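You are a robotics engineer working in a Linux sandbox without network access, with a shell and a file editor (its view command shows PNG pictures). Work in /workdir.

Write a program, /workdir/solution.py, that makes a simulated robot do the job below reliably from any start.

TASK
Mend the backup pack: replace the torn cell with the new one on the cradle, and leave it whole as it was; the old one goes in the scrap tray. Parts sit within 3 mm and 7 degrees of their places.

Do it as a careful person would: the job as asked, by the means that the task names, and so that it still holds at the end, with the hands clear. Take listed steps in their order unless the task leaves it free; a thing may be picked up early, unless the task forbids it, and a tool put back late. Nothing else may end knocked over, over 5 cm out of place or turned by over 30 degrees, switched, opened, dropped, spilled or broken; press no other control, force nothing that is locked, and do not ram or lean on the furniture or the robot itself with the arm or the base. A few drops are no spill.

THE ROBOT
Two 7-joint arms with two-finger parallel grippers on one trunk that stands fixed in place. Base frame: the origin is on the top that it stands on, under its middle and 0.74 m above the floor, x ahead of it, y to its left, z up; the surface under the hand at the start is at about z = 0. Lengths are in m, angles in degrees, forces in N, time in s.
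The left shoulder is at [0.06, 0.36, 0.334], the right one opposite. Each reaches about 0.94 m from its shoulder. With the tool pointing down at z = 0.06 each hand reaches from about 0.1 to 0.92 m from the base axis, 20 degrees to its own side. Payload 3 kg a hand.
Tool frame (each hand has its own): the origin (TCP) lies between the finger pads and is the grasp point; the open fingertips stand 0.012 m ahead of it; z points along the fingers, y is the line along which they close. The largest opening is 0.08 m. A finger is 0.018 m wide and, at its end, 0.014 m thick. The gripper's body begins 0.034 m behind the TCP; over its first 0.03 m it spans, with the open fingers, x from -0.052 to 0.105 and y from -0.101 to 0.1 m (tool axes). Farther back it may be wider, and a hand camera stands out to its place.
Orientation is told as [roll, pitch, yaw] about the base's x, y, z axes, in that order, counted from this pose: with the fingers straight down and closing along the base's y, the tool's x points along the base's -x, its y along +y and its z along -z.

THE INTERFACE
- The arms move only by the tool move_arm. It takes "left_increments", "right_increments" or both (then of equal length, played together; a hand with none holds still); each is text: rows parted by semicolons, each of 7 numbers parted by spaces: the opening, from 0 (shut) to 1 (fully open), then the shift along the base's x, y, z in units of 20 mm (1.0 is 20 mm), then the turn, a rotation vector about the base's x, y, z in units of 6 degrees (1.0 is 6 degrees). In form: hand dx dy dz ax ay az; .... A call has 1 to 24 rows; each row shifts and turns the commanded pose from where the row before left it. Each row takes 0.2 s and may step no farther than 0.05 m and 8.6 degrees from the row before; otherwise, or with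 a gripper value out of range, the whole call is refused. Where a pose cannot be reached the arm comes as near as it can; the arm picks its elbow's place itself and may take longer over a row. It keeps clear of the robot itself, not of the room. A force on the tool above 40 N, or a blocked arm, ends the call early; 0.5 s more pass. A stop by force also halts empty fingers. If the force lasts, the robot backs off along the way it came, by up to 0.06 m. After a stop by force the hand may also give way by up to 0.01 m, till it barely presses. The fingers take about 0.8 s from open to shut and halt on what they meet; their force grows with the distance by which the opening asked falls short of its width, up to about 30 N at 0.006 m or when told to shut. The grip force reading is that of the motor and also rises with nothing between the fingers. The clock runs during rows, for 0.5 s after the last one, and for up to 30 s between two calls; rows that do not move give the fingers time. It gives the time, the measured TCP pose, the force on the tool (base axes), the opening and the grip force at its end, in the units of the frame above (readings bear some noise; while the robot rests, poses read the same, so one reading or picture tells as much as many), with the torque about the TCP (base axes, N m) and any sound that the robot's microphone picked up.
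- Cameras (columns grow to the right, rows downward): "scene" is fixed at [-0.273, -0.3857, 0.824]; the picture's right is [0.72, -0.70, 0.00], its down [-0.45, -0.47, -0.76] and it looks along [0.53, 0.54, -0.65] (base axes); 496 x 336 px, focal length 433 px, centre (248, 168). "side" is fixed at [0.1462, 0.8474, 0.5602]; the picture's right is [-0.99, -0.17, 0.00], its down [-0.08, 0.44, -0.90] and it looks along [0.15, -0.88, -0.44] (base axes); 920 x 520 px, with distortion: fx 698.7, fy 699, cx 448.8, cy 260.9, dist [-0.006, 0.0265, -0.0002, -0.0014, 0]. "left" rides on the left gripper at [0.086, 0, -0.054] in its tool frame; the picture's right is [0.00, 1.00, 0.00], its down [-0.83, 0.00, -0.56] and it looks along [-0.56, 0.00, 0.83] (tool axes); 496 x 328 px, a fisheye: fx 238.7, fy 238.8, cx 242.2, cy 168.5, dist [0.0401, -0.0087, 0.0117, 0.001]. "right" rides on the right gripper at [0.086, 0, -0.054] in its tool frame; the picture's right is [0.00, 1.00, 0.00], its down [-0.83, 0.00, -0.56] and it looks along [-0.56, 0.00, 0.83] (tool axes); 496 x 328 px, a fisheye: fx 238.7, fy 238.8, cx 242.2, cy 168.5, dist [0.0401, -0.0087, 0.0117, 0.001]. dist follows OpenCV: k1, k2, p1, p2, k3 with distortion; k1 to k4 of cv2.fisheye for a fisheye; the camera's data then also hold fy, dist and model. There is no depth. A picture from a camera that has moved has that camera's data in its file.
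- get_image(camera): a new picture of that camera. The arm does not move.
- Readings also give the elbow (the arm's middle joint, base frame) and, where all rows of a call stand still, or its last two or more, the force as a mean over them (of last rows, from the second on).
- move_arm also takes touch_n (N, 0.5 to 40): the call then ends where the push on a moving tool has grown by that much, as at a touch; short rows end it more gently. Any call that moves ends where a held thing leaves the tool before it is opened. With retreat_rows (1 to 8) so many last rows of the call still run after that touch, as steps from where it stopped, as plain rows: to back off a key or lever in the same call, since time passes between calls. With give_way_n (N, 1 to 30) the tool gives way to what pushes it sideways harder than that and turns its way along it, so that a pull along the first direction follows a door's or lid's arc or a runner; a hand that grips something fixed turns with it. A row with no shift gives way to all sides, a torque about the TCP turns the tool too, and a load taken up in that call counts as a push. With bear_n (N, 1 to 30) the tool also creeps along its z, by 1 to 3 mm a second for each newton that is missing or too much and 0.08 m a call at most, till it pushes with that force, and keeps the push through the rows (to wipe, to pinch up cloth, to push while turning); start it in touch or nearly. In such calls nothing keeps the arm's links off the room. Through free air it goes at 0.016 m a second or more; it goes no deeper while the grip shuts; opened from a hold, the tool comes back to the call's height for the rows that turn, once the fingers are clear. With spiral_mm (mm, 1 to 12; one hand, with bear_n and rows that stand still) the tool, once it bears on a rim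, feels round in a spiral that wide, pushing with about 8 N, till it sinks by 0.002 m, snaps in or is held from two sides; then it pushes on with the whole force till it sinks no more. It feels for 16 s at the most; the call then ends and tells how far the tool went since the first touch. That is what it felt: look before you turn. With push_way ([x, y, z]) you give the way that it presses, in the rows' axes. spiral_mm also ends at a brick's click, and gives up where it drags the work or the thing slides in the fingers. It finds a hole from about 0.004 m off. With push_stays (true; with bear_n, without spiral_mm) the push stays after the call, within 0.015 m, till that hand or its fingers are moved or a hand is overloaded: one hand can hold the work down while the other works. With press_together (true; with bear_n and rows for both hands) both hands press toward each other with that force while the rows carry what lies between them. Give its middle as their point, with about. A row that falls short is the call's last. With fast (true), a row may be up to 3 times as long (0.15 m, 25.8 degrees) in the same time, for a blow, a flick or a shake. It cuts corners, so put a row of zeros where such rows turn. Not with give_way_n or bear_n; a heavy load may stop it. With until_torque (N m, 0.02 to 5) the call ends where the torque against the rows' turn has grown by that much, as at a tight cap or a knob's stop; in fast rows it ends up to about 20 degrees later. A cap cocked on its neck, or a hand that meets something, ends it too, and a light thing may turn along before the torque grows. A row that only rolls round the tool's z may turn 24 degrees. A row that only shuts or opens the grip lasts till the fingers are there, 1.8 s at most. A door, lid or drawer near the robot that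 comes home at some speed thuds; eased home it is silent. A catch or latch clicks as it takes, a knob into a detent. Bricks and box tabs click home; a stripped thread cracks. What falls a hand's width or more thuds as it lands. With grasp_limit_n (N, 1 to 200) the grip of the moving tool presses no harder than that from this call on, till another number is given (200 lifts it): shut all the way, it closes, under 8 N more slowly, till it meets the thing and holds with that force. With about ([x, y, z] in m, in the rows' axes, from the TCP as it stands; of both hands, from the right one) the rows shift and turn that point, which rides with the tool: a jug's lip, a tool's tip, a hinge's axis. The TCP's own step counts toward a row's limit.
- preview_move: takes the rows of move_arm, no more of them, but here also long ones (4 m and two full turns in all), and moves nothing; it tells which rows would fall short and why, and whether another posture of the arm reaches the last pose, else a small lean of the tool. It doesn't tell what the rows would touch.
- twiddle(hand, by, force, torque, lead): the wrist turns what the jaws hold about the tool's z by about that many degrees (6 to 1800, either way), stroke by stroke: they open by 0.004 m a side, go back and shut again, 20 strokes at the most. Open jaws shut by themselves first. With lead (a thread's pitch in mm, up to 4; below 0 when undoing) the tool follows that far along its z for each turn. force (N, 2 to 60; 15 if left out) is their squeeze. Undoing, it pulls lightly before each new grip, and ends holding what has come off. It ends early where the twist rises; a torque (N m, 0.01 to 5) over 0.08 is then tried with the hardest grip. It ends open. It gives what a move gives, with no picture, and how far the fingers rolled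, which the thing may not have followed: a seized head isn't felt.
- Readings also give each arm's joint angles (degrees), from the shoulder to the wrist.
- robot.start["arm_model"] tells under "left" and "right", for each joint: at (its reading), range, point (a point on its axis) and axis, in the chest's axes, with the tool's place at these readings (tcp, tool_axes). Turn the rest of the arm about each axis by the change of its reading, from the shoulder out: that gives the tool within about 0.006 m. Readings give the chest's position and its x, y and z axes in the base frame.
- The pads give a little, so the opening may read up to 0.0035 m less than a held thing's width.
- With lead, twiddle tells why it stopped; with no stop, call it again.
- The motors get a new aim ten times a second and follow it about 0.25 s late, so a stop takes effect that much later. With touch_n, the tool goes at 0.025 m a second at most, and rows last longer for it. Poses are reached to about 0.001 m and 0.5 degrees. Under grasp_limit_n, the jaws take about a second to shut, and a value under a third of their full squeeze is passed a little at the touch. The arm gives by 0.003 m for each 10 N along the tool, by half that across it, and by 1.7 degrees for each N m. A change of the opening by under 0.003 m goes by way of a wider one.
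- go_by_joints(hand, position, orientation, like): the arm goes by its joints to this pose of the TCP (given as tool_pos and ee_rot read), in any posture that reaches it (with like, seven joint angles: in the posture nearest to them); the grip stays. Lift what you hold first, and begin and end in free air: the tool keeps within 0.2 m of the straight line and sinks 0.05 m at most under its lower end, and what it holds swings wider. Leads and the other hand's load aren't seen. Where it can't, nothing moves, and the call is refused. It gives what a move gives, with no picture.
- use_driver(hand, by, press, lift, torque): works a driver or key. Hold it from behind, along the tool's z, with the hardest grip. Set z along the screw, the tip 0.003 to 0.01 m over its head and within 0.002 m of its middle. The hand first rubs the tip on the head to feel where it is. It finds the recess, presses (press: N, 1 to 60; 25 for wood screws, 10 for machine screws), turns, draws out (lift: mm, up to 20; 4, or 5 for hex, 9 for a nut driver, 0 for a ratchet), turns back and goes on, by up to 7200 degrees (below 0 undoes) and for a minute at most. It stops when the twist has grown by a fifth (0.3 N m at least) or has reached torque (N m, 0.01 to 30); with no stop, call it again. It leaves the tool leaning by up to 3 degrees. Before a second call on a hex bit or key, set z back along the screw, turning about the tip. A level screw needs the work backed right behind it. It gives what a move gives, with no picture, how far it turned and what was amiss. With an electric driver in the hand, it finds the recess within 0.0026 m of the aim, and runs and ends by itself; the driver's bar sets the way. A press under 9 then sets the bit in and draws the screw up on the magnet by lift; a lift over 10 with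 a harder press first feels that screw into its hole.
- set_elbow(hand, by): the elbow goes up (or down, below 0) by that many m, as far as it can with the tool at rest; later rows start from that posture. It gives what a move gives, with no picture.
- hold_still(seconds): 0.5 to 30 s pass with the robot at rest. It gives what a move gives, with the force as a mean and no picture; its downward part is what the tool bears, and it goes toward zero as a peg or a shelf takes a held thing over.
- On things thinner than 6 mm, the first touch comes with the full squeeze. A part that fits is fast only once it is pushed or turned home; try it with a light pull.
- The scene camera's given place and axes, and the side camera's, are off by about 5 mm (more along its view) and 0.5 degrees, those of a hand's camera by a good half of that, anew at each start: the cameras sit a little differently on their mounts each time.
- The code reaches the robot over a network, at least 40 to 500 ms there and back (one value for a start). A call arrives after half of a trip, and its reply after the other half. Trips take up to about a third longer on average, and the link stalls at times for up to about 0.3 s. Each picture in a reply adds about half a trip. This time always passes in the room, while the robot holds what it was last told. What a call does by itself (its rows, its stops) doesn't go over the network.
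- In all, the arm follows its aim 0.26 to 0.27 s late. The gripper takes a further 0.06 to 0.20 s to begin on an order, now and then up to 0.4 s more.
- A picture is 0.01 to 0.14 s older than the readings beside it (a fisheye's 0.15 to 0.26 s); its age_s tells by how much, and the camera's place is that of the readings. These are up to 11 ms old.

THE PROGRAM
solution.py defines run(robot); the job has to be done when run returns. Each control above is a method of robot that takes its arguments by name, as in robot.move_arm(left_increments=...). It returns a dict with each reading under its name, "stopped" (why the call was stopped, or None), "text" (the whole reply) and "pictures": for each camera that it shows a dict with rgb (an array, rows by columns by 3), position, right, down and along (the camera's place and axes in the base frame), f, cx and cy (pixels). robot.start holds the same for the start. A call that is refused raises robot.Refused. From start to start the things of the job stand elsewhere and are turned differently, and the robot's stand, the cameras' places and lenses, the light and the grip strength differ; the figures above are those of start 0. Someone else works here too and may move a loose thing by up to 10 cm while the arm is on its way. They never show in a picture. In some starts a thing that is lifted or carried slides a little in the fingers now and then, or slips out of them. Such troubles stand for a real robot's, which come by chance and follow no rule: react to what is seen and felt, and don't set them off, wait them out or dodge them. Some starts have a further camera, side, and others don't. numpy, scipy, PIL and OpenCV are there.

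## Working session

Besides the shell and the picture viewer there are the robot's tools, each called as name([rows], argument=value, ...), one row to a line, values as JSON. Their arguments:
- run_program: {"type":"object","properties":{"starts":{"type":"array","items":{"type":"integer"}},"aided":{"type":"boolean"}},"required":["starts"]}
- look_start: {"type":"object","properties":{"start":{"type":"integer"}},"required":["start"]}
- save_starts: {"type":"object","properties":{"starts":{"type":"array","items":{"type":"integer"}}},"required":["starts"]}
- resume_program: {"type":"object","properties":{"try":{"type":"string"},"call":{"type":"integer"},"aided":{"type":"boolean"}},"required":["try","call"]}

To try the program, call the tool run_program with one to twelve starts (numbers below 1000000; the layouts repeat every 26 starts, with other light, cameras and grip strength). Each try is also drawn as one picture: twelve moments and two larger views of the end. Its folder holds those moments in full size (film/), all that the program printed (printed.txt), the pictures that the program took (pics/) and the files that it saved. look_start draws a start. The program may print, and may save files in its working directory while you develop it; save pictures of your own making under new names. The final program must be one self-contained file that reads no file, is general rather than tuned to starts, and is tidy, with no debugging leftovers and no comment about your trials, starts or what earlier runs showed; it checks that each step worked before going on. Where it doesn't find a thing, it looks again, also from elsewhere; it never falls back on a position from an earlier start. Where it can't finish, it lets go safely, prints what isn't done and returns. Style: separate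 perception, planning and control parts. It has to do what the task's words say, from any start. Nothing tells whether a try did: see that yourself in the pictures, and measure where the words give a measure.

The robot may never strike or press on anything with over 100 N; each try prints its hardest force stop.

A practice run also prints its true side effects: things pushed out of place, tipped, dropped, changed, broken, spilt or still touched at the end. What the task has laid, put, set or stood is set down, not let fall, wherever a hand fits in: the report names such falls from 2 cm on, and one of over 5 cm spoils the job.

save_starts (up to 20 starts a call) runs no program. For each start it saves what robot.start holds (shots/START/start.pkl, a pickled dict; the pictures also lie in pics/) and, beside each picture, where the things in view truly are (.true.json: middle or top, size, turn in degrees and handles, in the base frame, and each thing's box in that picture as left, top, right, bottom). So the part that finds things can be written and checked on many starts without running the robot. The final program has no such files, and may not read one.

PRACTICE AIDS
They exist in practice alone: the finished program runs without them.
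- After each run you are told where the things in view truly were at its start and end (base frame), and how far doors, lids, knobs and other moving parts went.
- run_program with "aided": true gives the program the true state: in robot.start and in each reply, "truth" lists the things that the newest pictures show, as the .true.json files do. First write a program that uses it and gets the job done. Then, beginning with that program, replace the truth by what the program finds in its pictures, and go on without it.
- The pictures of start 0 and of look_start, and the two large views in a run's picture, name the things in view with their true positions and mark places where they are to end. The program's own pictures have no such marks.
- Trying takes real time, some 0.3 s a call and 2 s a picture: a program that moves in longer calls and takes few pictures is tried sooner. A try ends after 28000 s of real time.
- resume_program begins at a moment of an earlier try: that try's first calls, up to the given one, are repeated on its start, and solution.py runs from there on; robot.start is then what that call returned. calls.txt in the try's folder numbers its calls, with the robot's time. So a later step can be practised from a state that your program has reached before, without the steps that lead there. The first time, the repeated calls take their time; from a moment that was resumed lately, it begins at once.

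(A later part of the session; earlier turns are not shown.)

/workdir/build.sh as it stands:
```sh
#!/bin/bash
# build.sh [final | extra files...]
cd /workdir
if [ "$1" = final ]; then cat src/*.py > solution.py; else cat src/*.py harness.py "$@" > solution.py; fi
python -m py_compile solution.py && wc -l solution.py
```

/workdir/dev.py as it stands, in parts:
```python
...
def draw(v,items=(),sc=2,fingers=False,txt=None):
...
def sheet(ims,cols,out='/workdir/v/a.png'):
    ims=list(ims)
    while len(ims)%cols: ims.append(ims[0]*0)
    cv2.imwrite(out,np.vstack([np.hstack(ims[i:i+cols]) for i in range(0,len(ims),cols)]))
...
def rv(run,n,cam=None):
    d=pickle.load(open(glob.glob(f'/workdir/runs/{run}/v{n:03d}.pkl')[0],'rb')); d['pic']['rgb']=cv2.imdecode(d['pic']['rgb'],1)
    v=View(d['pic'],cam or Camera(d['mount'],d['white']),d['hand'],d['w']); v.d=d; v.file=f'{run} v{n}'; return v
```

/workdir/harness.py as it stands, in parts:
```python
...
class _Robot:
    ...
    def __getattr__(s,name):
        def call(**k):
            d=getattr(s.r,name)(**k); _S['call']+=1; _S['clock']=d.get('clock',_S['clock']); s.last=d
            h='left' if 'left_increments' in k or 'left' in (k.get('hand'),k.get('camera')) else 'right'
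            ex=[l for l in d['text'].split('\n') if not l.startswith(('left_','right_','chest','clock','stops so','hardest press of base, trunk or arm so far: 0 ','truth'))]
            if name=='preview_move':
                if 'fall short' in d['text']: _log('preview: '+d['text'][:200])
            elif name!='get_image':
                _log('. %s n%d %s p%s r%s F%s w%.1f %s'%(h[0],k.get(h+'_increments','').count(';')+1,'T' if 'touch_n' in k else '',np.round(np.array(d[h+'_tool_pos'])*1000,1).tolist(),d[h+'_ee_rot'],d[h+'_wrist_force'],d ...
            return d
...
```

```bash
cd /workdir && sed -i "s/l.startswith(('left_','right_',/l.startswith(('left_','right_','left joints','right joints',/" harness.py && sed -E 's/\*\* left joints[^|]*\| right joints[^|]*(\||$)/**/; s/\*\* *$//' runs/009_start0/log.txt | awk '/find_torn_slot/{f=1} f' | head -3 | cut -c1-420; sed -n 5,7p runs/009_start0/log.txt
```

```text
 196.7 #119 = find_torn_slot((v22,v23), torn cell, pack) -> [297.8 4.2 17.0|0.0 0.0 -0.4]
 196.7 #119 > move(torn cell, ., .)
 196.7 #119  > pick_up(torn cell, .)
   3.6 #3   . r n1  p[542.6, -151.5, 417.4] r[0.0, 0.0, 0.0] F[1.0, -1.0, -0.7] w80.1 ** right joints allow a turn about the tool's z of: [90.0, -230.0]
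   6.4 #4   . r n1  p[509.7, -580.0, 420.1] r[-0.1, 0.2, -25.9] F[-0.9, -0.5, 0.7] w80.1 
   8.7 #5   . r n1  p[184.5, -843.3, 420.1] r[0.0, -0.1, -75.7] F[0.5, 0.0, 0.1] w80.1 
```

```bash
cd /workdir && sed -E "s/(left|right) joints allow[^|]*(\| |$)//g; s/\*\* *$//" -i runs/009_start0/log.txt && awk '/find_torn_slot/{f=1} f' runs/009_start0/log.txt | sed -E 's/ +/ /g; s/ r\[[^]]*\]//' | grep -vE "is_still_there|choose_grip|LOOK v[0-9]+( TRUE )?$|^[0-9.]+ #[0-9]+ fit " | cut -c1-130 | sed -n 1,175p
```

```text
 196.7 #119 = find_torn_slot((v22,v23), torn cell, pack) -> [297.8 4.2 17.0|0.0 0.0 -0.4]
 196.7 #119 > move(torn cell, ., .)
 196.7 #119 > pick_up(torn cell, .)
 196.7 #119 > use(left)
 199.7 #120 . r n11 p[347.1, -30.1, 419.2] F[-0.1, -0.2, 0.4] w25.2 
 201.4 #121 . r n1 p[557.9, -312.9, 420.6] F[0.7, -0.2, 0.3] w25.2 
 204.2 #122 . r n1 p[453.8, -667.7, 420.0] F[-0.6, 0.1, -1.0] w25.2 
 207.0 #123 . r n1 p[135.1, -854.8, 419.7] F[-0.2, -0.2, 0.1] w25.2 
 208.9 #124 . r n1 p[-226.5, -769.3, 419.7] F[0.1, 0.1, 0.2] w25.2 
 210.5 #125 . l n1 p[-226.4, 770.2, 419.9] F[0.3, -0.3, 0.4] w79.9 
 212.9 #126 . l n1 p[232.1, 829.4, 420.5] F[-0.4, -1.0, 0.4] w79.9 
 215.3 #127 . l n1 p[542.8, 488.3, 420.4] F[0.6, -0.3, 0.2] w79.9 
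 217.7 #128 . l n1 p[442.7, 38.0, 420.1] F[-0.5, -0.2, -0.7] w79.9 
 221.7 #130 . l n16 p[296.0, 6.0, 74.5] F[-0.5, -0.3, 1.5] w79.9 
 221.7 #131 LOOK v24 TRUE torn cell [0.298, 0.004, 0.017] y-90.0 t90
 221.7 #131 fit (v24) torn cell n=1 [298.2 4.2 17.0|0.0 0.0 -0.0] share 0.65 like 0.64
 223.6 #132 . l n3 p[296.1, 6.0, 74.4] F[-0.2, 0.3, -0.3] w18.6 
 224.8 #133 . l n3 p[299.9, 3.7, 46.4] F[0.5, -0.5, 1.0] w18.6 
 225.6 #134 . l n1 p[299.9, 3.7, 46.6] F[0.7, -0.1, -0.2] w18.6 
 226.5 #135 . l n1 p[297.7, 3.7, 47.1] F[0.8, -0.1, 0.3] w18.6 
 227.3 #136 . l n1 p[298.1, 3.9, 47.1] F[0.0, 0.1, 0.7] w18.6 
 229.3 #137 . l n7 T p[298.1, 3.9, 27.8] F[0.0, 3.2, 1.7] w17.7 
 230.7 #138 . l n3 p[298.0, 3.5, 27.5] F[1.1, 3.2, 2.6] w16.8 
 232.3 #139 . l n5 p[298.5, 4.0, 42.1] F[0.2, 0.1, -0.2] w16.8 
 233.5 #140 . l n3 p[299.6, 2.8, 71.4] F[-1.4, 0.4, -0.8] w16.8 
 233.5 #141 LOOK v25 TRUE torn cell [0.299, 0.003, 0.061] y-90.0 t90
 233.5 #141 fit (v25) torn cell n=50 [299.4 2.9 61.2|-0.2 2.2 -0.1] share 0.89 like 0.55
 233.5 #141 = measure_hold(v25, torn cell, [0.2 0.0 -10.5|0.0 -0.2 0.0]) -> [-0.1 0.2 -10.2|0.0 1.9 -0.2]
 233.5 #142 > put_in_tray([252.2 -199.8 13.1|0.0 0.0 0.0])
 237.7 #143 . l n12 p[251.4, -198.1, 113.3] F[-0.3, 0.3, -0.5] w16.8 
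 237.7 #144 LOOK v26 TRUE torn cell [0.252, -0.198, 0.103] y-90.0 t88; scrap tray [0.253, -0.2, 0.013] y-90.0 t0
 237.7 #144 fit (v26) scrap tray n=1 [254.4 -199.3 0.0|0.0 0.0 90.0] share 0.49 like 1.00
 237.7 #144 > set_down([252.2 -199.8 13.1|0.0 0.0 0.0])
 237.7 #145 LOOK v27 TRUE torn cell [0.252, -0.198, 0.103] y-90.0 t88; scrap tray [0.253, -0.2, 0.013] y-90.0 t0
 237.7 #145 fit (v27) torn cell n=50 [252.1 -197.9 102.7|-0.1 -0.4 0.1] share 0.65 like 0.66
 237.7 #145 = measure_hold(v27, torn cell, [-0.1 0.2 -10.2|0.0 1.9 -0.2]) -> [0.3 0.2 -10.7|0.0 1.6 -0.1] cpu 1.2
 240.8 #146 . l n5 p[252.8, -199.2, 58.8] F[0.5, -0.1, 0.1] w16.8 
 243.0 #147 . l n8 T p[252.5, -200.9, 30.9] F[-0.2, 0.2, -0.1] w16.8 
 244.7 #148 . l n9 T p[252.1, -201.2, 24.8] F[-0.8, 0.1, 0.4] w16.8 ** stopped in row 5 (left hand): TOUCH
 246.1 #149 . l n3 p[252.1, -201.2, 24.7] F[-1.0, -0.4, 0.3] w31.0 
 247.7 #150 . l n5 p[252.9, -201.6, 41.8] F[-0.4, 0.1, -0.2] w31.0 
 248.9 #151 . l n3 p[252.2, -202.1, 77.2] F[-0.8, 0.0, -0.6] w31.0 
 250.7 #152 . l n3 p[252.1, -202.0, 77.0] F[-0.2, 0.3, 0.0] w79.8 
 250.7 #153 LOOK v28 TRUE torn cell [0.252, -0.201, 0.013] y-90.0 t90; scrap tray [0.253, -0.2, 0.013] y-90.0 t0
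 250.7 #153 fit (v28) torn cell n=1 [251.9 -201.0 13.1|0.0 0.0 -0.1] share 0.62 like 0.64
 250.7 #153 = put_in_tray -> True
 250.7 #153 > use(right)
 253.7 #154 . l n11 p[251.0, -200.7, 419.4] F[-1.1, 0.1, 0.5] w79.8 
 256.2 #155 . l n1 p[523.2, 171.3, 420.6] F[0.1, 0.1, -0.8] w79.8 
 258.5 #156 . l n1 p[505.7, 586.8, 419.4] F[0.4, -0.4, 0.3] w79.8 
 260.7 #157 . l n1 p[180.5, 845.0, 419.7] F[-0.9, -0.1, -0.1] w79.8 
 262.9 #158 . l n1 p[-227.5, 769.8, 419.8] F[0.7, -0.9, 0.4] w79.8 
 264.6 #159 . r n2 p[-227.9, -769.8, 419.5] F[0.7, 0.2, 0.4] w25.2 
 267.1 #160 . r n1 p[230.9, -830.2, 419.6] F[-0.2, -0.6, 0.2] w25.2 
 269.6 #161 . r n1 p[543.0, -489.7, 419.8] F[0.1, -0.1, -0.3] w25.2 
 271.9 #162 . r n1 p[442.1, -38.0, 419.8] F[0.2, 0.1, -0.3] w25.2 
 274.9 #163 . r n12 p[419.1, -60.0, 360.6] F[-0.5, -0.2, 0.4] w25.2 
 277.8 #165 . r n10 p[359.8, 158.2, 351.0] F[-0.3, 0.0, -0.7] w25.2 
 277.8 #166 fit (v29,v30) leaflet n=4 [443.3 124.9 2.1|2.6 -60.0 -9.0] share 0.88 like 1.00
 277.8 #166 = search((v29,v30), leaflet, (0.0045)) -> [443.3 124.9 2.1|2.6 -60.0 -9.0]
 277.8 #166 fit (v29,v30) scrap tray n=4 [250.9 -201.0 0.0|0.0 0.0 88.7] share 0.78 like 1.00
 277.8 #166 = search((v29,v30), scrap tray, (0)) -> [250.9 -201.0 0.0|0.0 0.0 88.7]
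 277.8 #166 fit (v29,v30) cradle n=4 [158.4 165.0 0.0|0.0 0.0 171.0] share 0.78 like 1.00
 277.8 #166 = search((v29,v30), cradle, (0)) -> [158.4 165.0 0.0|0.0 0.0 171.0]
 277.8 #166 > find_again(new cell)
 281.8 #167 . r n13 p[208.1, 208.2, 155.4] F[0.2, -0.1, -0.2] w25.2 
 283.8 #169 . r n6 p[209.0, 118.1, 155.9] F[-0.8, -0.7, 0.5] w25.2 
 283.8 #170 fit (v31,v32) new cell n=32 [157.7 164.5 16.8|-0.0 0.9 -8.9] share 0.93 like 1.00
 283.8 #170 = search((v31,v32), new cell, [0.0091 0.0171 0.0351 0.0511], (8,8,8,10,10,5)) -> [157.7 164.5 16.8|-0.0 0.9 -8.9] cpu 
 283.8 #170 > move(new cell, ., .)
 283.8 #170 > pick_up(new cell, .)
 283.8 #170 > use(right)
 287.9 #172 . r n10 p[156.0, 162.6, 75.6] F[0.6, -0.4, 0.0] w79.7 
 287.9 #173 LOOK v33 TRUE cell [0.157, 0.165, 0.017] y-99.0 t90; cradle [0.158, 0.165, 0.008] y-99.0 t0
 287.9 #173 fit (v33) new cell n=1 [157.9 164.8 16.8|-0.0 0.9 -9.2] share 0.81 like 1.00
 289.6 #174 . r n3 p[156.0, 162.5, 75.7] F[-0.4, 0.4, 0.1] w32.2 
 290.8 #175 . r n3 p[159.0, 166.0, 46.0] F[0.3, 0.6, -0.6] w32.2 
 291.8 #176 . r n1 p[159.4, 165.3, 47.0] F[0.3, -1.2, -0.3] w32.2 
 292.6 #177 . r n1 p[158.3, 164.5, 46.7] F[0.6, 0.9, 0.4] w32.2 
 294.6 #178 . r n7 T p[159.6, 165.3, 23.7] F[0.6, 0.2, 0.0] w32.2 
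 296.2 #179 . r n3 p[159.6, 165.3, 23.9] F[0.1, 1.0, 0.2] w17.1 
 297.8 #180 . r n5 p[158.7, 163.9, 39.7] F[0.0, 0.4, -1.3] w17.1 
 299.1 #181 . r n3 p[158.3, 164.9, 70.6] F[-1.0, 0.7, -0.8] w17.1 
 299.1 #182 LOOK v34 TRUE cell [0.157, 0.165, 0.064] y-99.0 t90; cradle [0.158, 0.165, 0.008] y-99.0 t0
 299.1 #182 fit (v34) new cell n=50 [158.2 165.0 62.6|-0.1 -0.6 -9.8] share 0.83 like 1.00
 299.1 #182 = measure_hold(v34, new cell, [-1.5 0.0 -7.1|0.0 -0.0 0.0]) -> [0.0 0.1 -8.0|0.0 -1.4 -0.4]
 299.1 #183 > seat([297.8 4.2 17.0|0.0 0.0 -0.4])
 303.2 #184 . r n11 p[297.1, 4.5, 82.4] F[-0.2, 0.4, -0.4] w17.1 
 303.2 #185 LOOK v35 TRUE cell [0.295, 0.005, 0.076] y-90.0 t90
 303.2 #185 fit (v35) new cell n=50 [295.6 4.6 75.5|0.3 1.9 -0.5] share 0.83 like 0.98
 303.2 #185 = measure_hold(v35, new cell, [0.0 0.1 -8.0|0.0 -1.4 -0.4]) -> [-1.4 0.1 -6.9|-0.0 0.5 -0.5]
 305.3 #186 . r n2 p[299.4, 3.2, 75.7] F[0.3, 0.0, -0.3] w17.1 
 307.7 #187 . r n9 T p[300.9, 2.2, 45.2] F[-0.7, -0.6, -0.1] w17.1 
 307.7 #188 LOOK v36 TRUE cell [0.299, 0.002, 0.038] y-90.0 t89
 307.7 #188 fit (v36) new cell n=50 [299.6 2.3 38.4|0.3 -0.2 -0.4] share 0.90 like 1.00
 307.7 #188 = measure_hold(v36, new cell, [-1.4 0.1 -6.9|-0.0 0.5 -0.5]) -> [-1.3 0.1 -6.8|0.0 0.3 -0.5]
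 307.7 #188 > push_home([297.8 4.2 17.0|0.0 0.0 -0.4])
 309.8 #189 . r n1 p[298.8, 3.5, 45.3] F[0.3, -0.3, -0.4] w17.1 
 310.6 #190 . r n1 p[298.9, 4.9, 46.3] F[0.5, -0.2, 0.0] w17.1 
 311.4 #191 . r n1 p[297.9, 4.1, 44.8] F[0.5, 0.4, -0.5] w17.1 
 312.3 #192 . r n1 p[299.3, 4.2, 45.9] F[-0.1, -0.1, -0.6] w17.1 
 314.3 #193 . r n7 T p[300.3, 4.2, 25.9] F[-1.6, -0.2, 0.0] w17.1 
 315.1 #194 . r n1 p[300.3, 4.2, 25.7] F[0.3, -0.1, -0.2] w17.1 
 315.9 #195 . r n1 p[300.5, 4.2, 24.8] F[0.2, -0.7, 1.5] w17.1 
 316.7 #196 . r n1 p[300.5, 4.4, 24.6] F[0.0, -0.8, 5.8] w17.1 
 316.7 #196 = push_home -> True
 318.9 #197 . r n3 p[300.3, 4.1, 25.1] F[-0.1, -2.2, 1.8] w19.4 
 320.7 #198 . r n5 p[301.6, 3.6, 37.8] F[0.8, -0.8, 0.1] w21.0 
 321.9 #199 . r n3 p[301.5, 3.4, 70.8] F[0.2, -0.2, -0.1] w21.0 
 321.9 #199 > sits_home(new cell)
 323.7 #200 . r n3 p[301.5, 3.6, 71.9] F[-0.3, -0.1, -0.5] w80.2 
 323.7 #201 LOOK v37 TRUE cell [0.298, 0.004, 0.017] y-90.0 t90
 323.7 #201 fit (v37) new cell n=1 [297.5 4.1 17.5|0.0 -0.7 -0.4] share 0.85 like 1.00
 323.7 #201 = sits_home -> True
 323.7 #201 = seat -> True
 323.7 #201 > use(right)
 323.7 #201 > move(far clip, ., .)
 323.7 #201 > pick_up(far clip, .)
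 323.7 #201 > use(right)
 327.6 #203 . r n15 p[446.1, -200.5, 62.7] F[0.6, -0.3, -0.2] w80.2 
 327.6 #204 LOOK v38 TRUE cell clip [0.447, -0.198, 0.006] y-90.0 t0
 327.6 #204 fit (v38) far clip n=1 [446.5 -198.1 13.3|0.0 0.0 89.4] share 0.94 like 1.00
 329.4 #205 . r n3 p[446.0, -200.5, 62.6] F[-0.6, 0.2, -0.6] w25.9 
 330.6 #206 . r n3 p[448.8, -197.6, 35.0] F[0.2, 0.1, -0.1] w25.9 
 331.4 #207 . r n1 p[447.3, -197.8, 34.9] F[-0.1, 0.3, -1.3] w25.9 
 333.4 #208 . r n7 T p[445.7, -197.1, 15.2] F[0.5, -0.2, 0.3] w25.9 
 335.1 #209 . r n3 p[445.7, -197.1, 15.3] F[-0.4, -0.2, 0.6] w11.0 
 336.7 #210 . r n5 p[446.7, -197.5, 30.9] F[0.1, 0.2, -1.2] w11.0 
 337.9 #211 . r n3 p[446.5, -197.2, 60.3] F[-0.1, -0.5, 0.1] w11.0 
 337.9 #212 LOOK v39 TRUE cell clip [0.446, -0.199, 0.051] y-91.0 t0
 337.9 #212 fit (v39) far clip n=50 [446.3 -198.2 59.2|-0.1 0.8 88.9] share 0.92 like 1.00
 337.9 #212 = measure_hold(v39, far clip, [-1.0 0.0 -2.0|-0.0 -0.2 0.0]) -> [-1.0 0.2 -1.1|-0.0 0.6 -0.5]
 337.9 #213 > seat([320.0 20.0 40.0|0.0 0.0 89.6])
 344.6 #214 . r n23 p[321.2, 19.9, 100.3] F[-0.1, -0.4, 0.1] w11.0 
 344.6 #215 LOOK v40 TRUE cell clip [0.321, 0.019, 0.091] y-90.0 t1
 344.6 #215 fit (v40) far clip n=50 [321.2 18.1 100.1|0.2 -0.5 89.4] share 0.75 like 0.96
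 344.6 #215 = measure_hold(v40, far clip, [-1.0 0.2 -1.1|-0.0 0.6 -0.5]) -> [-1.8 0.0 -0.1|0.0 0.2 -0.6]
 346.7 #216 . r n2 p[319.0, 22.3, 90.2] F[-0.8, 0.5, -0.5] w11.0 
 349.5 #217 . r n11 T p[320.5, 22.3, 52.2] F[0.1, 0.8, 0.2] w11.0 
 349.5 #218 LOOK v41 TRUE cell clip [0.32, 0.021, 0.043] y-90.0 t1
 349.5 #218 fit (v41) far clip n=50 [320.4 21.4 51.6|0.0 0.5 90.0] share 0.95 like 0.98
 349.5 #218 = measure_hold(v41, far clip, [-1.8 0.0 -0.1|0.0 0.2 -0.6]) -> [-0.9 0.1 -0.5|0.0 0.9 -0.4]
 349.5 #218 > push_home([320.0 20.0 40.0|0.0 0.0 89.6])
 351.3 #219 . r n1 p[319.8, 21.6, 52.4] F[-0.5, -1.0, -1.5] w11.0 
 352.1 #220 . r n1 p[320.1, 21.5, 52.5] F[-0.1, -0.2, -0.4] w11.0 
 353.1 #221 . r n1 p[319.9, 20.3, 52.2] F[0.3, -0.9, -1.4] w11.0 
 354.0 #222 . r n1 p[320.0, 20.3, 52.2] F[0.4, 0.2, -0.9] w11.0 
 354.8 #223 . r n1 p[320.9, 20.6, 52.1] F[0.2, -0.5, -0.9] w11.0 
 355.6 #224 . r n1 p[318.8, 21.0, 52.1] F[0.4, 0.5, -0.5] w11.0 
 357.6 #225 . r n7 T p[319.9, 21.1, 43.1] F[1.1, 1.4, 2.4] w11.0 
 358.4 #226 . r n1 p[319.9, 21.1, 43.0] F[1.6, 0.8, 3.8] w11.0 
 359.2 #227 . r n1 p[319.9, 21.3, 42.0] F[3.6, -0.6, 4.7] w11.0 ** heard: snap
 359.2 #227 = push_home -> True
 361.3 #228 . r n3 p[319.9, 21.3, 41.9] F[0.1, 0.1, -0.6] w26.3 
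 362.9 #229 . r n5 p[319.6, 21.2, 55.3] F[-0.3, -0.5, 0.7] w26.3 
 364.1 #230 . r n3 p[318.9, 21.8, 88.5] F[0.2, -0.3, -0.4] w26.3 
 364.1 #230 > sits_home(far clip)
 365.9 #231 . r n3 p[318.8, 21.9, 88.4] F[1.0, 0.5, -0.1] w79.9 
 365.9 #232 LOOK v42 TRUE cell clip [0.32, 0.02, 0.032] y-90.0 t0
 365.9 #232 fit (v42) far clip n=1 [319.9 20.4 41.5|-0.0 1.1 89.6] share 0.93 like 1.00
 365.9 #232 = sits_home -> True
 365.9 #232 = seat -> True
 365.9 #232 > use(right)
 365.9 #232 > move(near clip, ., .)
 365.9 #232 > pick_up(near clip, .)
 365.9 #232 > use(right)
 368.8 #234 . r n10 p[372.0, -182.0, 62.7] F[0.7, 0.0, -0.3] w79.9 
 368.8 #235 LOOK v43 TRUE cell clip [0.371, -0.18, 0.006] y-90.0 t0
 368.8 #235 fit (v43) near clip n=1 [371.1 -179.6 13.3|0.0 0.0 89.8] share 0.93 like 1.00
 370.6 #236 . r n3 p[371.8, -181.9, 61.8] F[-0.7, -0.5, 0.5] w25.9 
 371.8 #237 . r n3 p[370.8, -179.0, 35.4] F[0.1, 0.1, 0.2] w25.9 
 373.8 #238 . r n7 T p[371.9, -179.4, 13.6] F[-0.6, 0.6, -0.1] w25.9 
 375.2 #239 . r n3 p[371.9, -179.5, 13.7] F[-0.3, 0.3, 0.2] w11.4 
 376.8 #240 . r n5 p[372.1, -180.8, 29.9] F[0.0, 0.3, -0.3] w11.4 
 378.0 #241 . r n3 p[370.6, -181.8, 60.8] F[0.0, -0.5, -0.5] w11.4 
```

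```bash
cd /workdir && ./build.sh
```

```text
1472 solution.py
```

run_program(starts=[1,2,3,4,5,6,7,8], aided=true)

```text
start 1: the program ran to its end; ended at 515 s after 313 calls; force stops 1, the hardest at 40 N; side effects: none; picture: runs/010_start1/film.png
truly, at the start (base frame, m): cell middle [0.287, 0.207, 0.017], turned -106.0 degrees; pack lid middle [0.348, -0.03, 0.049], turned -90.0 degrees; scrap top [0.303, -0.25, 0.004], turned -90.0 degrees; pack leaflet middle [0.54, -0.053, 0.133], turned -90.0 degrees; thumb nut middle [0.483, -0.49, 0.007], turned -90.0 degrees; thumb nut middle [0.483, -0.555, 0.007], turned -90.0 degrees
truly, at the end (base frame, m): cell middle [0.348, 0.018, 0.017], turned -90.0 degrees; cell middle [0.349, -0.014, 0.017], turned -90.0 degrees; cell middle [0.348, -0.077, 0.017], turned -90.0 degrees; cell clip middle [0.326, -0.03, 0.032], turned -90.0 degrees; cell clip middle [0.37, -0.03, 0.032], turned -90.0 degrees; pack lid middle [0.348, -0.03, 0.049], turned -90.0 degrees; torn cell middle [0.302, -0.249, 0.013], turned -90.0 degrees; scrap top [0.303, -0.25, 0.004], turned -90.0 degrees; pack leaflet middle [0.54, -0.053, 0.133], turned -90.0 degrees; scrap tray middle [0.303, -0.25, 0.013], turned -90.0 degrees; cradle middle [0.288, 0.208, 0.008], turned -106.0 degrees
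The new cell is in, the pack is closed and the torn cell lies in the scrap tray.

start 2: the program ran to its end; ended at 493 s after 315 calls; force stops 0; side effects: none; picture: runs/010_start2/film.png
truly, at the start (base frame, m): cell middle [0.113, 0.163, 0.017], turned -117.0 degrees; pack lid middle [0.298, 0.02, 0.049], turned -90.0 degrees; scrap top [0.253, -0.2, 0.004], turned -90.0 degrees; pack leaflet middle [0.513, 0.119, 0.133], turned -98.0 degrees; thumb nut middle [0.433, -0.44, 0.007], turned -90.0 degrees; scrap tray middle [0.253, -0.2, 0.013], turned -90.0 degrees
truly, at the end (base frame, m): cell middle [0.298, 0.068, 0.017], turned -90.0 degrees; cell middle [0.298, 0.037, 0.017], turned -90.0 degrees; cell middle [0.297, 0.004, 0.017], turned -90.0 degrees; cell middle [0.297, -0.028, 0.017], turned -90.0 degrees; cell clip middle [0.276, 0.02, 0.032], turned -90.0 degrees; cell clip middle [0.32, 0.02, 0.032], turned -90.0 degrees; protection board middle [0.298, 0.02, 0.05], turned -90.0 degrees; pack lid middle [0.294, 0.26, 0.035], turned -90.0 degrees; torn cell middle [0.248, -0.2, 0.013], turned -89.0 degrees; scrap top [0.253, -0.2, 0.004], turned -90.0 degrees; pack leaflet middle [0.513, 0.119, 0.133], turned -98.0 degrees; cradle middle [0.112, 0.161, 0.008], turned -117.0 degrees
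Trying again: there is no place for the lid.
Trying again: there is no place for the lid.
Trying again: there is no place for the lid.
Trying again: there is no place for the lid.
Trying again: there is no place for the lid.
Trying again: there is no place for the lid.
Trying again: there is no place for the lid.
Trying again: there is no place for the lid.
Stopped: there is no place for the lid. Not done: fit the lid.

start 3: the program ran to its end; ended at 501 s after 323 calls; force stops 0; side effects: none; picture: runs/010_start3/film.png
truly, at the start (base frame, m): cell middle [0.334, 0.197, 0.017], turned -71.0 degrees; pack lid middle [0.298, -0.03, 0.049], turned -90.0 degrees; scrap top [0.253, -0.25, 0.004], turned -90.0 degrees; pack leaflet middle [0.49, -0.12, 0.133], turned -90.0 degrees; thumb nut middle [0.433, -0.49, 0.007], turned -90.0 degrees; thumb nut middle [0.433, -0.555, 0.007], turned -90.0 degrees
truly, at the end (base frame, m): cell middle [0.298, 0.018, 0.017], turned -90.0 degrees; cell middle [0.297, -0.014, 0.017], turned -90.0 degrees; cell middle [0.298, -0.047, 0.017], turned -90.0 degrees; cell middle [0.298, -0.078, 0.017], turned -90.0 degrees; cell clip middle [0.32, -0.03, 0.032], turned -90.0 degrees; protection board middle [0.298, -0.03, 0.05], turned -90.0 degrees; pack lid middle [0.298, -0.03, 0.049], turned -90.0 degrees; torn cell middle [0.248, -0.251, 0.013], turned -90.0 degrees; scrap top [0.253, -0.25, 0.004], turned -90.0 degrees; pack leaflet middle [0.49, -0.12, 0.133], turned -90.0 degrees; scrap tray middle [0.253, -0.25, 0.013], turned -90.0 degrees; cradle middle [0.334, 0.198, 0.008], turned -71.0 degrees
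The new cell is in, the pack is closed and the torn cell lies in the scrap tray.

start 4: the program ran to its end; ended at 460 s after 299 calls; force stops 0; side effects: none; picture: runs/010_start4/film.png
truly, at the start (base frame, m): cell middle [0.166, 0.173, 0.017], turned -87.0 degrees; pack lid middle [0.298, -0.03, 0.049], turned -90.0 degrees; scrap top [0.253, -0.25, 0.004], turned -90.0 degrees; pack leaflet middle [0.542, -0.021, 0.133], turned -90.0 degrees
truly, at the end (base frame, m): cell middle [0.298, 0.018, 0.017], turned -90.0 degrees; cell middle [0.299, -0.014, 0.017], turned -90.0 degrees; cell middle [0.298, -0.046, 0.017], turned -90.0 degrees; cell middle [0.298, -0.078, 0.017], turned -90.0 degrees; cell clip middle [0.276, -0.03, 0.032], turned -90.0 degrees; protection board middle [0.298, -0.03, 0.05], turned -90.0 degrees; pack lid middle [0.298, -0.03, 0.049], turned -90.0 degrees; torn cell middle [0.252, -0.252, 0.013], turned -90.0 degrees; scrap top [0.253, -0.25, 0.004], turned -90.0 degrees; pack leaflet middle [0.542, -0.021, 0.133], turned -90.0 degrees; scrap tray middle [0.253, -0.25, 0.013], turned -90.0 degrees; cradle middle [0.166, 0.174, 0.008], turned -87.0 degrees
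The new cell is in, the pack is closed and the torn cell lies in the scrap tray.

start 5: the program ran to its end; ended at 328 s after 165 calls; force stops 0; side effects: none; picture: runs/010_start5/film.png
truly, at the start (base frame, m): cell middle [0.138, 0.226, 0.017], turned -58.0 degrees; pack lid middle [0.298, 0.02, 0.049], turned -90.0 degrees; scrap top [0.253, -0.2, 0.004], turned -90.0 degrees; pack leaflet middle [0.523, -0.044, 0.133], turned -106.0 degrees; thumb nut middle [0.433, -0.44, 0.007], turned -90.0 degrees; scrap tray middle [0.253, -0.2, 0.013], turned -90.0 degrees; thumb nut middle [0.433, -0.505, 0.007], turned -90.0 degrees; lower holder middle [0.358, -0.475, 0.043], turned -90.0 degrees
truly, at the end (base frame, m): cell middle [0.298, 0.068, 0.017], turned -90.0 degrees; cell middle [0.298, 0.036, 0.017], turned -90.0 degrees; cell middle [0.138, 0.226, 0.017], turned -58.0 degrees; cell middle [0.299, -0.028, 0.017], turned -90.0 degrees; cell clip middle [0.159, 0.141, 0.006], turned -150.0 degrees; cell clip middle [0.482, 0.273, 0.006], turned -120.0 degrees; protection board middle [0.175, 0.02, 0.009], turned -90.0 degrees; pack lid middle [0.309, 0.259, 0.035], turned -90.0 degrees; torn cell middle [0.253, -0.202, 0.013], turned -90.0 degrees; scrap top [0.253, -0.2, 0.004], turned -90.0 degrees; cradle middle [0.138, 0.226, 0.008], turned -58.0 degrees
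Stopped: the hand fell short of where it was sent. Not done: fit the new cell; fit the far clip; fit the near clip; fit the board; fit the lid.

start 6: the program ran to its end; ended at 461 s after 289 calls; force stops 0; side effects: none; picture: runs/010_start6/film.png
truly, at the start (base frame, m): cell middle [0.105, 0.186, 0.017], turned -69.0 degrees; pack lid middle [0.298, 0.02, 0.049], turned -90.0 degrees; scrap top [0.253, -0.2, 0.004], turned -90.0 degrees; pack leaflet middle [0.509, -0.033, 0.133], turned -89.0 degrees; thumb nut middle [0.433, -0.44, 0.007], turned -90.0 degrees
truly, at the end (base frame, m): cell middle [0.298, 0.068, 0.017], turned -90.0 degrees; cell middle [0.298, 0.037, 0.017], turned -90.0 degrees; cell middle [0.105, 0.186, 0.017], turned -69.0 degrees; cell middle [0.298, -0.029, 0.017], turned -90.0 degrees; cell clip middle [0.221, 0.141, 0.006], turned -90.0 degrees; cell clip middle [0.46, 0.281, 0.006], turned -120.0 degrees; protection board middle [0.177, 0.02, 0.009], turned -89.0 degrees; pack lid middle [0.295, 0.301, 0.035], turned -90.0 degrees; torn cell middle [0.252, -0.2, 0.013], turned -90.0 degrees; scrap top [0.253, -0.2, 0.004], turned -90.0 degrees; cradle middle [0.105, 0.187, 0.008], turned -69.0 degrees
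Trying again: something is in the way of the torn cell.
Trying again: something is in the way of the torn cell.
Trying again: something is in the way of the torn cell.
Trying again: no hand gets at the new cell.
Trying again: no hand gets at the new cell.
Trying again: no hand gets at the new cell.
Trying again: no hand gets at the new cell.
Trying again: no hand gets at the new cell.
Trying again: no hand gets at the new cell.
Trying again: no hand gets at the new cell.
Trying again: no hand gets at the new cell.
Stopped: no hand gets at the new cell. Not done: fit the new cell; fit the far clip; fit the near clip; fit the board; fit the lid.

start 7: the program ran to its end; ended at 405 s after 238 calls; force stops 0; side effects: none; picture: runs/010_start7/film.png
truly, at the start (base frame, m): cell middle [0.17, 0.187, 0.017], turned -67.0 degrees; pack lid middle [0.348, 0.07, 0.049], turned -90.0 degrees; scrap top [0.303, -0.15, 0.004], turned -90.0 degrees; pack leaflet middle [0.568, 0.107, 0.133], turned -99.0 degrees
truly, at the end (base frame, m): cell middle [0.348, 0.119, 0.017], turned -90.0 degrees; cell middle [0.349, 0.085, 0.017], turned -90.0 degrees; cell middle [0.228, 0.168, 0.009], turned 110.0 degrees; cell middle [0.348, 0.022, 0.017], turned -90.0 degrees; cell clip middle [0.159, -0.02, 0.006], turned -60.0 degrees; cell clip middle [0.418, -0.139, 0.006], turned -90.0 degrees; protection board middle [0.236, 0.039, 0.009], turned -90.0 degrees; pack lid middle [0.356, 0.321, 0.035], turned -90.0 degrees; torn cell middle [0.316, -0.152, 0.013], turned -134.0 degrees; scrap top [0.303, -0.15, 0.004], turned -90.0 degrees; pack leaflet middle [0.568, 0.107, 0.133], turned -99.0 degrees; cradle middle [0.17, 0.188, 0.008],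 turned -67.0 degrees; scrap tray middle [0.303, -0.15, 0.013], turned -90.0 degrees
Trying again: the new cell slipped out of the fingers.
Trying again: the fingers met something on their way to the new cell.
Trying again: the fingers met something on their way to the new cell.
Trying again: the fingers met something on their way to the new cell.
Trying again: the fingers met something on their way to the new cell.
Trying again: the fingers met something on their way to the new cell.
Trying again: the fingers met something on their way to the new cell.
Trying again: the fingers met something on their way to the new cell.
Stopped: the fingers met something on their way to the new cell. Not done: fit the new cell; fit the far clip; fit the near clip; fit the board; fit the lid.

start 8: the program ran to its end; ended at 273 s after 136 calls; force stops 0; side effects: none; picture: runs/010_start8/film.png
truly, at the start (base frame, m): cell middle [0.197, 0.249, 0.017], turned -106.0 degrees; pack lid middle [0.348, 0.02, 0.049], turned -90.0 degrees; scrap top [0.303, -0.2, 0.004], turned -90.0 degrees; pack leaflet middle [0.521, -0.007, 0.133], turned -89.0 degrees
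truly, at the end (base frame, m): cell middle [0.348, 0.068, 0.017], turned -90.0 degrees; cell middle [0.348, 0.036, 0.017], turned -90.0 degrees; cell middle [0.197, 0.249, 0.017], turned -106.0 degrees; cell middle [0.348, -0.028, 0.017], turned -90.0 degrees; cell clip middle [0.281, 0.22, 0.006], turned -90.0 degrees; cell clip middle [0.415, -0.28, 0.006], turned -165.0 degrees; protection board middle [0.355, 0.26, 0.009], turned -90.0 degrees; pack lid middle [0.175, 0.02, 0.035], turned -90.0 degrees; torn cell middle [0.348, 0.004, 0.017], turned -90.0 degrees; scrap top [0.303, -0.2, 0.004], turned -90.0 degrees; module cell middle [0.303, -0.438, 0.037], turned 51.0 degrees; scrap tray middle [0.303, -0.2, 0.013], turned -90.0 degrees; thumb nut middle [0.483, -0.44, 0.007], turned -90.0 degrees; module cell middle [0.263, -0.438, 0.037], turned -90.0 degrees; module cell middle [0.303, -0.476, 0.037], turned -43.0 degrees; lower holder middle [0.408, -0.477, 0.043], turned -90.0 degrees
Trying again: something is in the way of the far clip.
Trying again: there is no place for the far clip.
Trying again: there is no place for the far clip.
Trying again: there is no place for the far clip.
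Trying again: there is no place for the far clip.
Trying again: there is no place for the far clip.
Trying again: there is no place for the far clip.
Trying again: there is no place for the far clip.
Stopped: there is no place for the far clip. Not done: take off the far clip; find the torn cell; put the torn cell in the scrap tray; fit the new cell; fit the far clip; fit the near clip; fit the board; fit the lid.
```

```bash
cd /workdir; cat > sh.sh <<'E'
#!/bin/bash
# sh.sh run from to : log lines between calls
awk -v a=$2 -v b=$3 '{n=substr($2,2)+0; if(n>=a&&n<=b)print}' /workdir/runs/$1/log.txt | sed -E 's/ +/ /g' | grep -vE "LOOK v[0-9]+( TRUE )?$|> (use|is_still_there|sits_home)" | cut -c1-${4:-200}
E
chmod +x sh.sh; for s in 1 2 5; do echo == $s; grep -E "\*\*|!!|preview" runs/010_start$s/log.txt | grep -vE "TOUCH$|\*\* heard: (pop|snap)$" | sed -E 's/ +/ /g' | cut -c1-330 | head -7; done
```

```text
== 1
 463.1 #277 . r n3 p[347.4, -29.0, 55.4] r[0.0, 0.0, 90.1] F[0.0, 0.2, -0.8] w38.4 ** stopped in row 1 (right hand): the force on the tool passed its limit at 40 N (the readings are from after the stop); the commanded pose is now the measured one
== 2
 466.7 #301 !! Mishap in set_aside: there is no place for the lid
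 469.6 #302 !! Mishap in set_aside: there is no place for the lid
 470.7 #303 !! Mishap in set_aside: there is no place for the lid
 471.9 #304 !! Mishap in set_aside: there is no place for the lid
 473.0 #305 !! Mishap in set_aside: there is no place for the lid
 474.1 #306 !! Mishap in set_aside: there is no place for the lid
 475.2 #307 !! Mishap in set_aside: there is no place for the lid
== 5
 326.4 #164 . r n14 p[183.7, 271.9, 347.6] r[-0.2, 27.9, 0.0] F[0.4, 0.1, -0.5] w25.2 ** right hand out of reach, approached as far as the arm can: row 8 (row 8: the arm would meet the other arm; short by 0.029 m and 0.0 degrees)
 326.4 #164 !! Mishap in find_again: the hand fell short of where it was sent
 328.1 #165 . r n10 p[185.6, 270.8, 400.8] r[-0.2, 27.9, 0.0] F[-0.2, 0.3, 0.5] w25.2 ** right hand out of reach, approached as far as the arm can: row 3 (row 3: the arm would meet the other arm; short by 0.005 m and 0.0 degrees)
```

```bash
cd /workdir && ./sh.sh 010_start1 262 281 170; echo; ./sh.sh 010_start2 290 302 170; grep -c . runs/010_start*/log.txt; grep -h find_torn_slot runs/010*/log.txt
```

```text
 438.4 #262 . r n7 T p[177.4, 198.8, 14.3] r[0.1, 0.2, 89.5] F[0.7, -0.1, 0.6] w37.5 
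 439.9 #263 . r n3 p[177.3, 198.8, 14.6] r[-0.4, -0.1, 89.5] F[0.4, -0.7, 0.6] w23.5 
 441.6 #264 . r n5 p[176.6, 198.8, 31.2] r[-0.4, 0.0, 89.5] F[0.1, 0.4, -0.9] w23.5 
 442.9 #265 . r n3 p[176.0, 197.2, 60.0] r[0.0, 0.0, 89.5] F[-0.5, -0.3, -0.4] w23.5 
 442.9 #266 LOOK v49 TRUE protection board [0.176, 0.197, 0.054] y-90.0 t0
 442.9 #266 fit (v49) board n=50 [175.7 197.3 60.1|0.0 -0.2 89.2] share 0.87 like 1.00
 442.9 #266 = measure_hold(v49, board, [0.2 0.0 0.4|-0.0 0.1 -0.0]) -> [0.1 0.3 0.1|0.0 -0.2 -0.3] cpu 1.7
 442.9 #267 > seat([347.8 -29.9 56.0|0.0 0.0 89.7])
 449.2 #268 . r n16 p[352.6, -32.3, 114.5] r[0.0, 0.7, 90.1] F[-0.6, -0.2, -0.5] w23.5 
 449.2 #269 LOOK v50 TRUE protection board [0.353, -0.032, 0.108] y-90.0 t1
 449.2 #269 fit (v50) board n=50 [352.2 -32.4 114.7|0.1 0.5 89.9] share 0.87 like 1.00
 449.2 #269 = measure_hold(v50, board, [0.1 0.3 0.1|0.0 -0.2 -0.3]) -> [-0.1 0.4 0.2|0.1 -0.2 -0.2] cpu 1.6
 452.1 #270 . r n2 p[347.7, -28.1, 106.5] r[0.2, 0.2, 90.1] F[-0.1, -0.2, -0.2] w23.5 
 455.0 #271 . r n11 T p[345.9, -27.2, 69.4] r[-0.1, 0.0, 90.1] F[-0.7, 0.3, 0.9] w23.5 
 455.0 #272 LOOK v51 TRUE protection board [0.346, -0.027, 0.063] y-90.0 t0
 455.0 #272 fit (v51) board n=50 [345.5 -27.2 69.7|-0.0 -0.1 89.8] share 0.81 like 1.00
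 455.0 #272 = measure_hold(v51, board, [-0.1 0.4 0.2|0.1 -0.2 -0.2]) -> [-0.0 0.4 0.3|0.1 -0.1 -0.3] cpu 1.8
 455.0 #272 > push_home([347.8 -29.9 56.0|0.0 0.0 89.7])
 457.9 #273 . r n1 p[346.2, -29.2, 69.1] r[-0.1, 0.0, 90.1] F[0.1, 0.3, -1.1] w23.5 
 458.8 #274 . r n1 p[348.0, -29.6, 70.0] r[-0.1, 0.0, 90.1] F[-0.8, -0.7, -0.7] w23.5 
 461.1 #275 . r n8 T p[348.6, -30.3, 56.9] r[-0.1, -0.1, 90.1] F[0.1, -0.2, -0.1] w23.5 
 462.1 #276 . r n1 p[348.0, -29.9, 55.7] r[-0.2, -0.1, 90.0] F[2.4, -1.5, 0.7] w23.5 ** heard: snap
 462.1 #276 = push_home -> True
 463.1 #277 . r n3 p[347.4, -29.0, 55.4] r[0.0, 0.0, 90.1] F[0.0, 0.2, -0.8] w38.4 ** stopped in row 1 (right hand): the force on the tool passed its limit at 40 N (the r
 464.8 #278 . r n5 p[348.3, -28.5, 71.2] r[0.0, 0.0, 90.1] F[-0.2, 0.2, -0.2] w38.4 
 466.1 #279 . r n3 p[347.0, -30.1, 106.2] r[0.0, 0.0, 90.1] F[0.6, -0.1, -1.0] w38.4 
 467.8 #280 . r n3 p[347.0, -30.1, 106.1] r[0.0, 0.0, 90.1] F[0.4, 0.0, 0.5] w79.4 
 467.8 #281 LOOK v52 TRUE protection board [0.348, -0.03, 0.05] y-90.0 t0
 467.8 #281 fit (v52) board n=1 [347.8 -30.1 55.9|0.6 -0.2 89.8] share 0.73 like 1.00
 467.8 #281 = sits_home -> True
 467.8 #281 = seat -> True
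 467.8 #281 > move(lid, ., .)
 467.8 #281 > pick_up(lid, .)

 454.3 #290 . r n10 p[292.9, 258.6, 117.3] r[-0.2, 0.9, 90.0] F[-0.6, 0.0, -0.2] w80.2 
 454.3 #291 LOOK v53 TRUE pack lid [0.295, 0.259, 0.035] y-90.0 t0
 454.3 #291 fit (v53) lid n=1 [294.4 259.4 65.0|0.0 0.0 90.2] share 0.98 like 1.00
 454.3 #291 = is_still_there -> True
 456.4 #292 . r n3 p[293.0, 258.5, 117.4] r[-0.2, 0.8, 90.0] F[0.9, -0.4, 0.9] w27.9 
 457.8 #293 . r n4 p[294.7, 261.2, 86.1] r[0.0, 0.0, 90.5] F[0.5, -0.1, -0.7] w27.9 
 458.6 #294 . r n1 p[295.5, 259.9, 86.2] r[0.0, -0.1, 89.9] F[-0.5, 0.0, -0.8] w27.9 
 459.4 #295 . r n1 p[294.3, 260.2, 87.2] r[0.0, 0.0, 90.5] F[-0.5, 0.4, 0.6] w27.9 
 460.3 #296 . r n1 p[294.5, 260.1, 85.9] r[0.0, 0.0, 89.9] F[-0.2, -0.6, -0.6] w27.9 
 462.4 #297 . r n7 T p[294.5, 258.5, 65.6] r[0.0, 0.0, 90.0] F[0.3, -0.4, 0.5] w27.9 
 463.8 #298 . r n3 p[294.4, 258.5, 65.5] r[0.0, -0.1, 90.0] F[-0.4, -0.1, -0.1] w13.6 
 465.4 #299 . r n5 p[294.1, 258.7, 81.2] r[0.0, 0.0, 90.0] F[0.2, -0.9, -2.4] w13.6 
 466.7 #300 . r n3 p[294.5, 259.4, 110.1] r[0.0, 0.0, 90.0] F[-0.1, -1.2, -2.2] w13.6 
 466.7 #301 LOOK v54 TRUE pack lid [0.294, 0.261, 0.079] y-90.0 t0
 466.7 #301 fit (v54) lid n=50 [294.6 260.4 109.2|0.5 -0.0 90.1] share 0.88 like 0.88
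 466.7 #301 = measure_hold(v54, lid, [0.9 0.0 -0.5|0.0 0.1 -0.0]) -> [1.0 -0.1 -0.9|0.5 -0.0 0.1] cpu 1.5
 466.7 #301 > set_aside(lid, ([298.0 20.2 79.0|0.0 0.0 89.9],[299.3 20.2 79.0|2.0 0.0 89.9],[296.6 20.2 79.0|-2.0 0.0 89.9],[300.7 20.2 78.9|4.0 0.0 89.9],[295.2 20.2 78.
 466.7 #301 !! Mishap in set_aside: there is no place for the lid
 469.6 #302 . r n3 p[294.3, 258.7, 129.6] r[0.0, 0.0, 90.0] F[0.2, 0.3, -1.4] w13.6 
 469.6 #302 > set_aside(lid, ([298.0 20.2 79.0|0.0 0.0 89.9],[299.3 20.2 79.0|2.0 0.0 89.9],[296.6 20.2 79.0|-2.0 0.0 89.9],[300.7 20.2 78.9|4.0 0.0 89.9],[295.2 20.2 78.
 469.6 #302 !! Mishap in set_aside: there is no place for the lid
runs/010_start1/log.txt:513
runs/010_start2/log.txt:522
runs/010_start3/log.txt:523
runs/010_start4/log.txt:499
runs/010_start5/log.txt:270
runs/010_start6/log.txt:508
runs/010_start7/log.txt:411
runs/010_start8/log.txt:238
 216.0 #125 = find_torn_slot((v22,v23), torn cell, pack) -> [347.7 -45.9 17.0|0.0 0.0 -0.3]
 203.2 #122 = find_torn_slot((v22,v23), torn cell, pack) -> [297.9 4.2 17.0|0.0 0.0 -0.1]
 204.6 #122 = find_torn_slot((v22,v23), torn cell, pack) -> [297.7 -45.9 17.0|0.0 0.0 0.3]
 195.2 #117 = find_torn_slot((v22,v23), torn cell, pack) -> [298.0 -46.0 17.0|0.0 0.0 0.0]
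 229.6 #119 = find_torn_slot((v22,v23), torn cell, pack) -> [298.1 4.2 17.0|0.0 0.0 0.2]
 218.5 #122 = find_torn_slot((v22,v23), torn cell, pack) -> [298.0 4.2 17.0|0.0 0.0 0.1]
 229.2 #124 = find_torn_slot((v22,v23), torn cell, pack) -> [347.6 54.0 17.0|0.0 0.0 -0.3]
```

```bash
cd /workdir && ./sh.sh 010_start6 143 153 150 | sed -E 's/ r\[[^]]*\]//'; echo; grep -nE "slipped|fingers met" runs/010_start7/log.txt | head -2;  grep -nE "in the way" runs/010_start8/log.txt | head -2; python - <<'E'
from dev import *
sheet([draw(rv('010_start1',52)),draw(rv('010_start1',48))],2)
E
```

```text
 257.6 #143 . l n3 p[297.4, 3.7, 25.5] F[0.2, -0.7, 0.7] w16.6 
 259.3 #144 . l n5 p[297.9, 3.6, 41.1] F[0.2, -0.4, -0.4] w16.6 
 260.7 #145 . l n3 p[296.6, 3.5, 70.6] F[-0.2, 0.8, -0.2] w16.6 
 260.7 #146 LOOK v25 TRUE torn cell [0.297, 0.004, 0.062] y-90.0 t90
 260.7 #146 fit (v25) torn cell n=50 [297.4 3.5 61.7|-0.1 1.2 -0.4] share 0.86 like 0.61
 260.7 #146 = measure_hold(v25, torn cell, [0.8 0.0 -8.5|0.0 0.3 -0.0]) -> [0.7 0.0 -8.9|-0.0 1.5 -0.2]
 260.7 #147 > put_in_tray([254.0 -199.7 13.1|0.0 0.0 0.0])
 265.2 #148 . l n12 p[253.5, -199.7, 113.0] F[1.2, 0.2, -0.2] w16.6 
 265.2 #149 LOOK v26 TRUE torn cell [0.254, -0.2, 0.105] y-90.0 t89; scrap tray [0.253, -0.2, 0.013] y-90.0 t0
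 265.2 #149 fit (v26) scrap tray n=1 [254.1 -200.5 0.0|0.0 0.0 89.7] share 0.48 like 1.00
 265.2 #149 = is_still_there -> True
 265.2 #149 > set_down([254.0 -199.7 13.1|0.0 0.0 0.0])
 265.2 #150 LOOK v27 TRUE torn cell [0.254, -0.2, 0.105] y-90.0 t89; scrap tray [0.253, -0.2, 0.013] y-90.0 t0
 265.2 #150 fit (v27) torn cell n=50 [248.8 -199.7 102.9|-0.4 -12.3 -0.1] share 0.43 like 0.97
 265.2 #150 = measure_hold(v27, torn cell, [0.7 0.0 -8.9|-0.0 1.5 -0.2]) -> [-5.0 0.0 -10.0|0.0 -10.6 -0.2] cpu 1.0
 268.6 #151 . l n5 p[260.9, -201.5, 55.6] F[0.1, 0.4, -0.3] w16.6 
 270.9 #152 . l n8 T p[260.2, -199.8, 29.2] F[-0.5, -0.2, -0.9] w16.6 
 272.2 #153 . l n9 T p[260.2, -200.1, 27.2] F[0.2, 0.3, -0.3] w16.6 ** stopped in row 3 (left hand): TOUCH

294: 306.9 #175   !! Mishap in seat: the new cell slipped out of the fingers
324: 331.6 #190   !! Mishap in pick_up: the fingers met something on their way to the new cell
197: 231.8 #116    !! Mishap in set_down: something is in the way of the far clip
```

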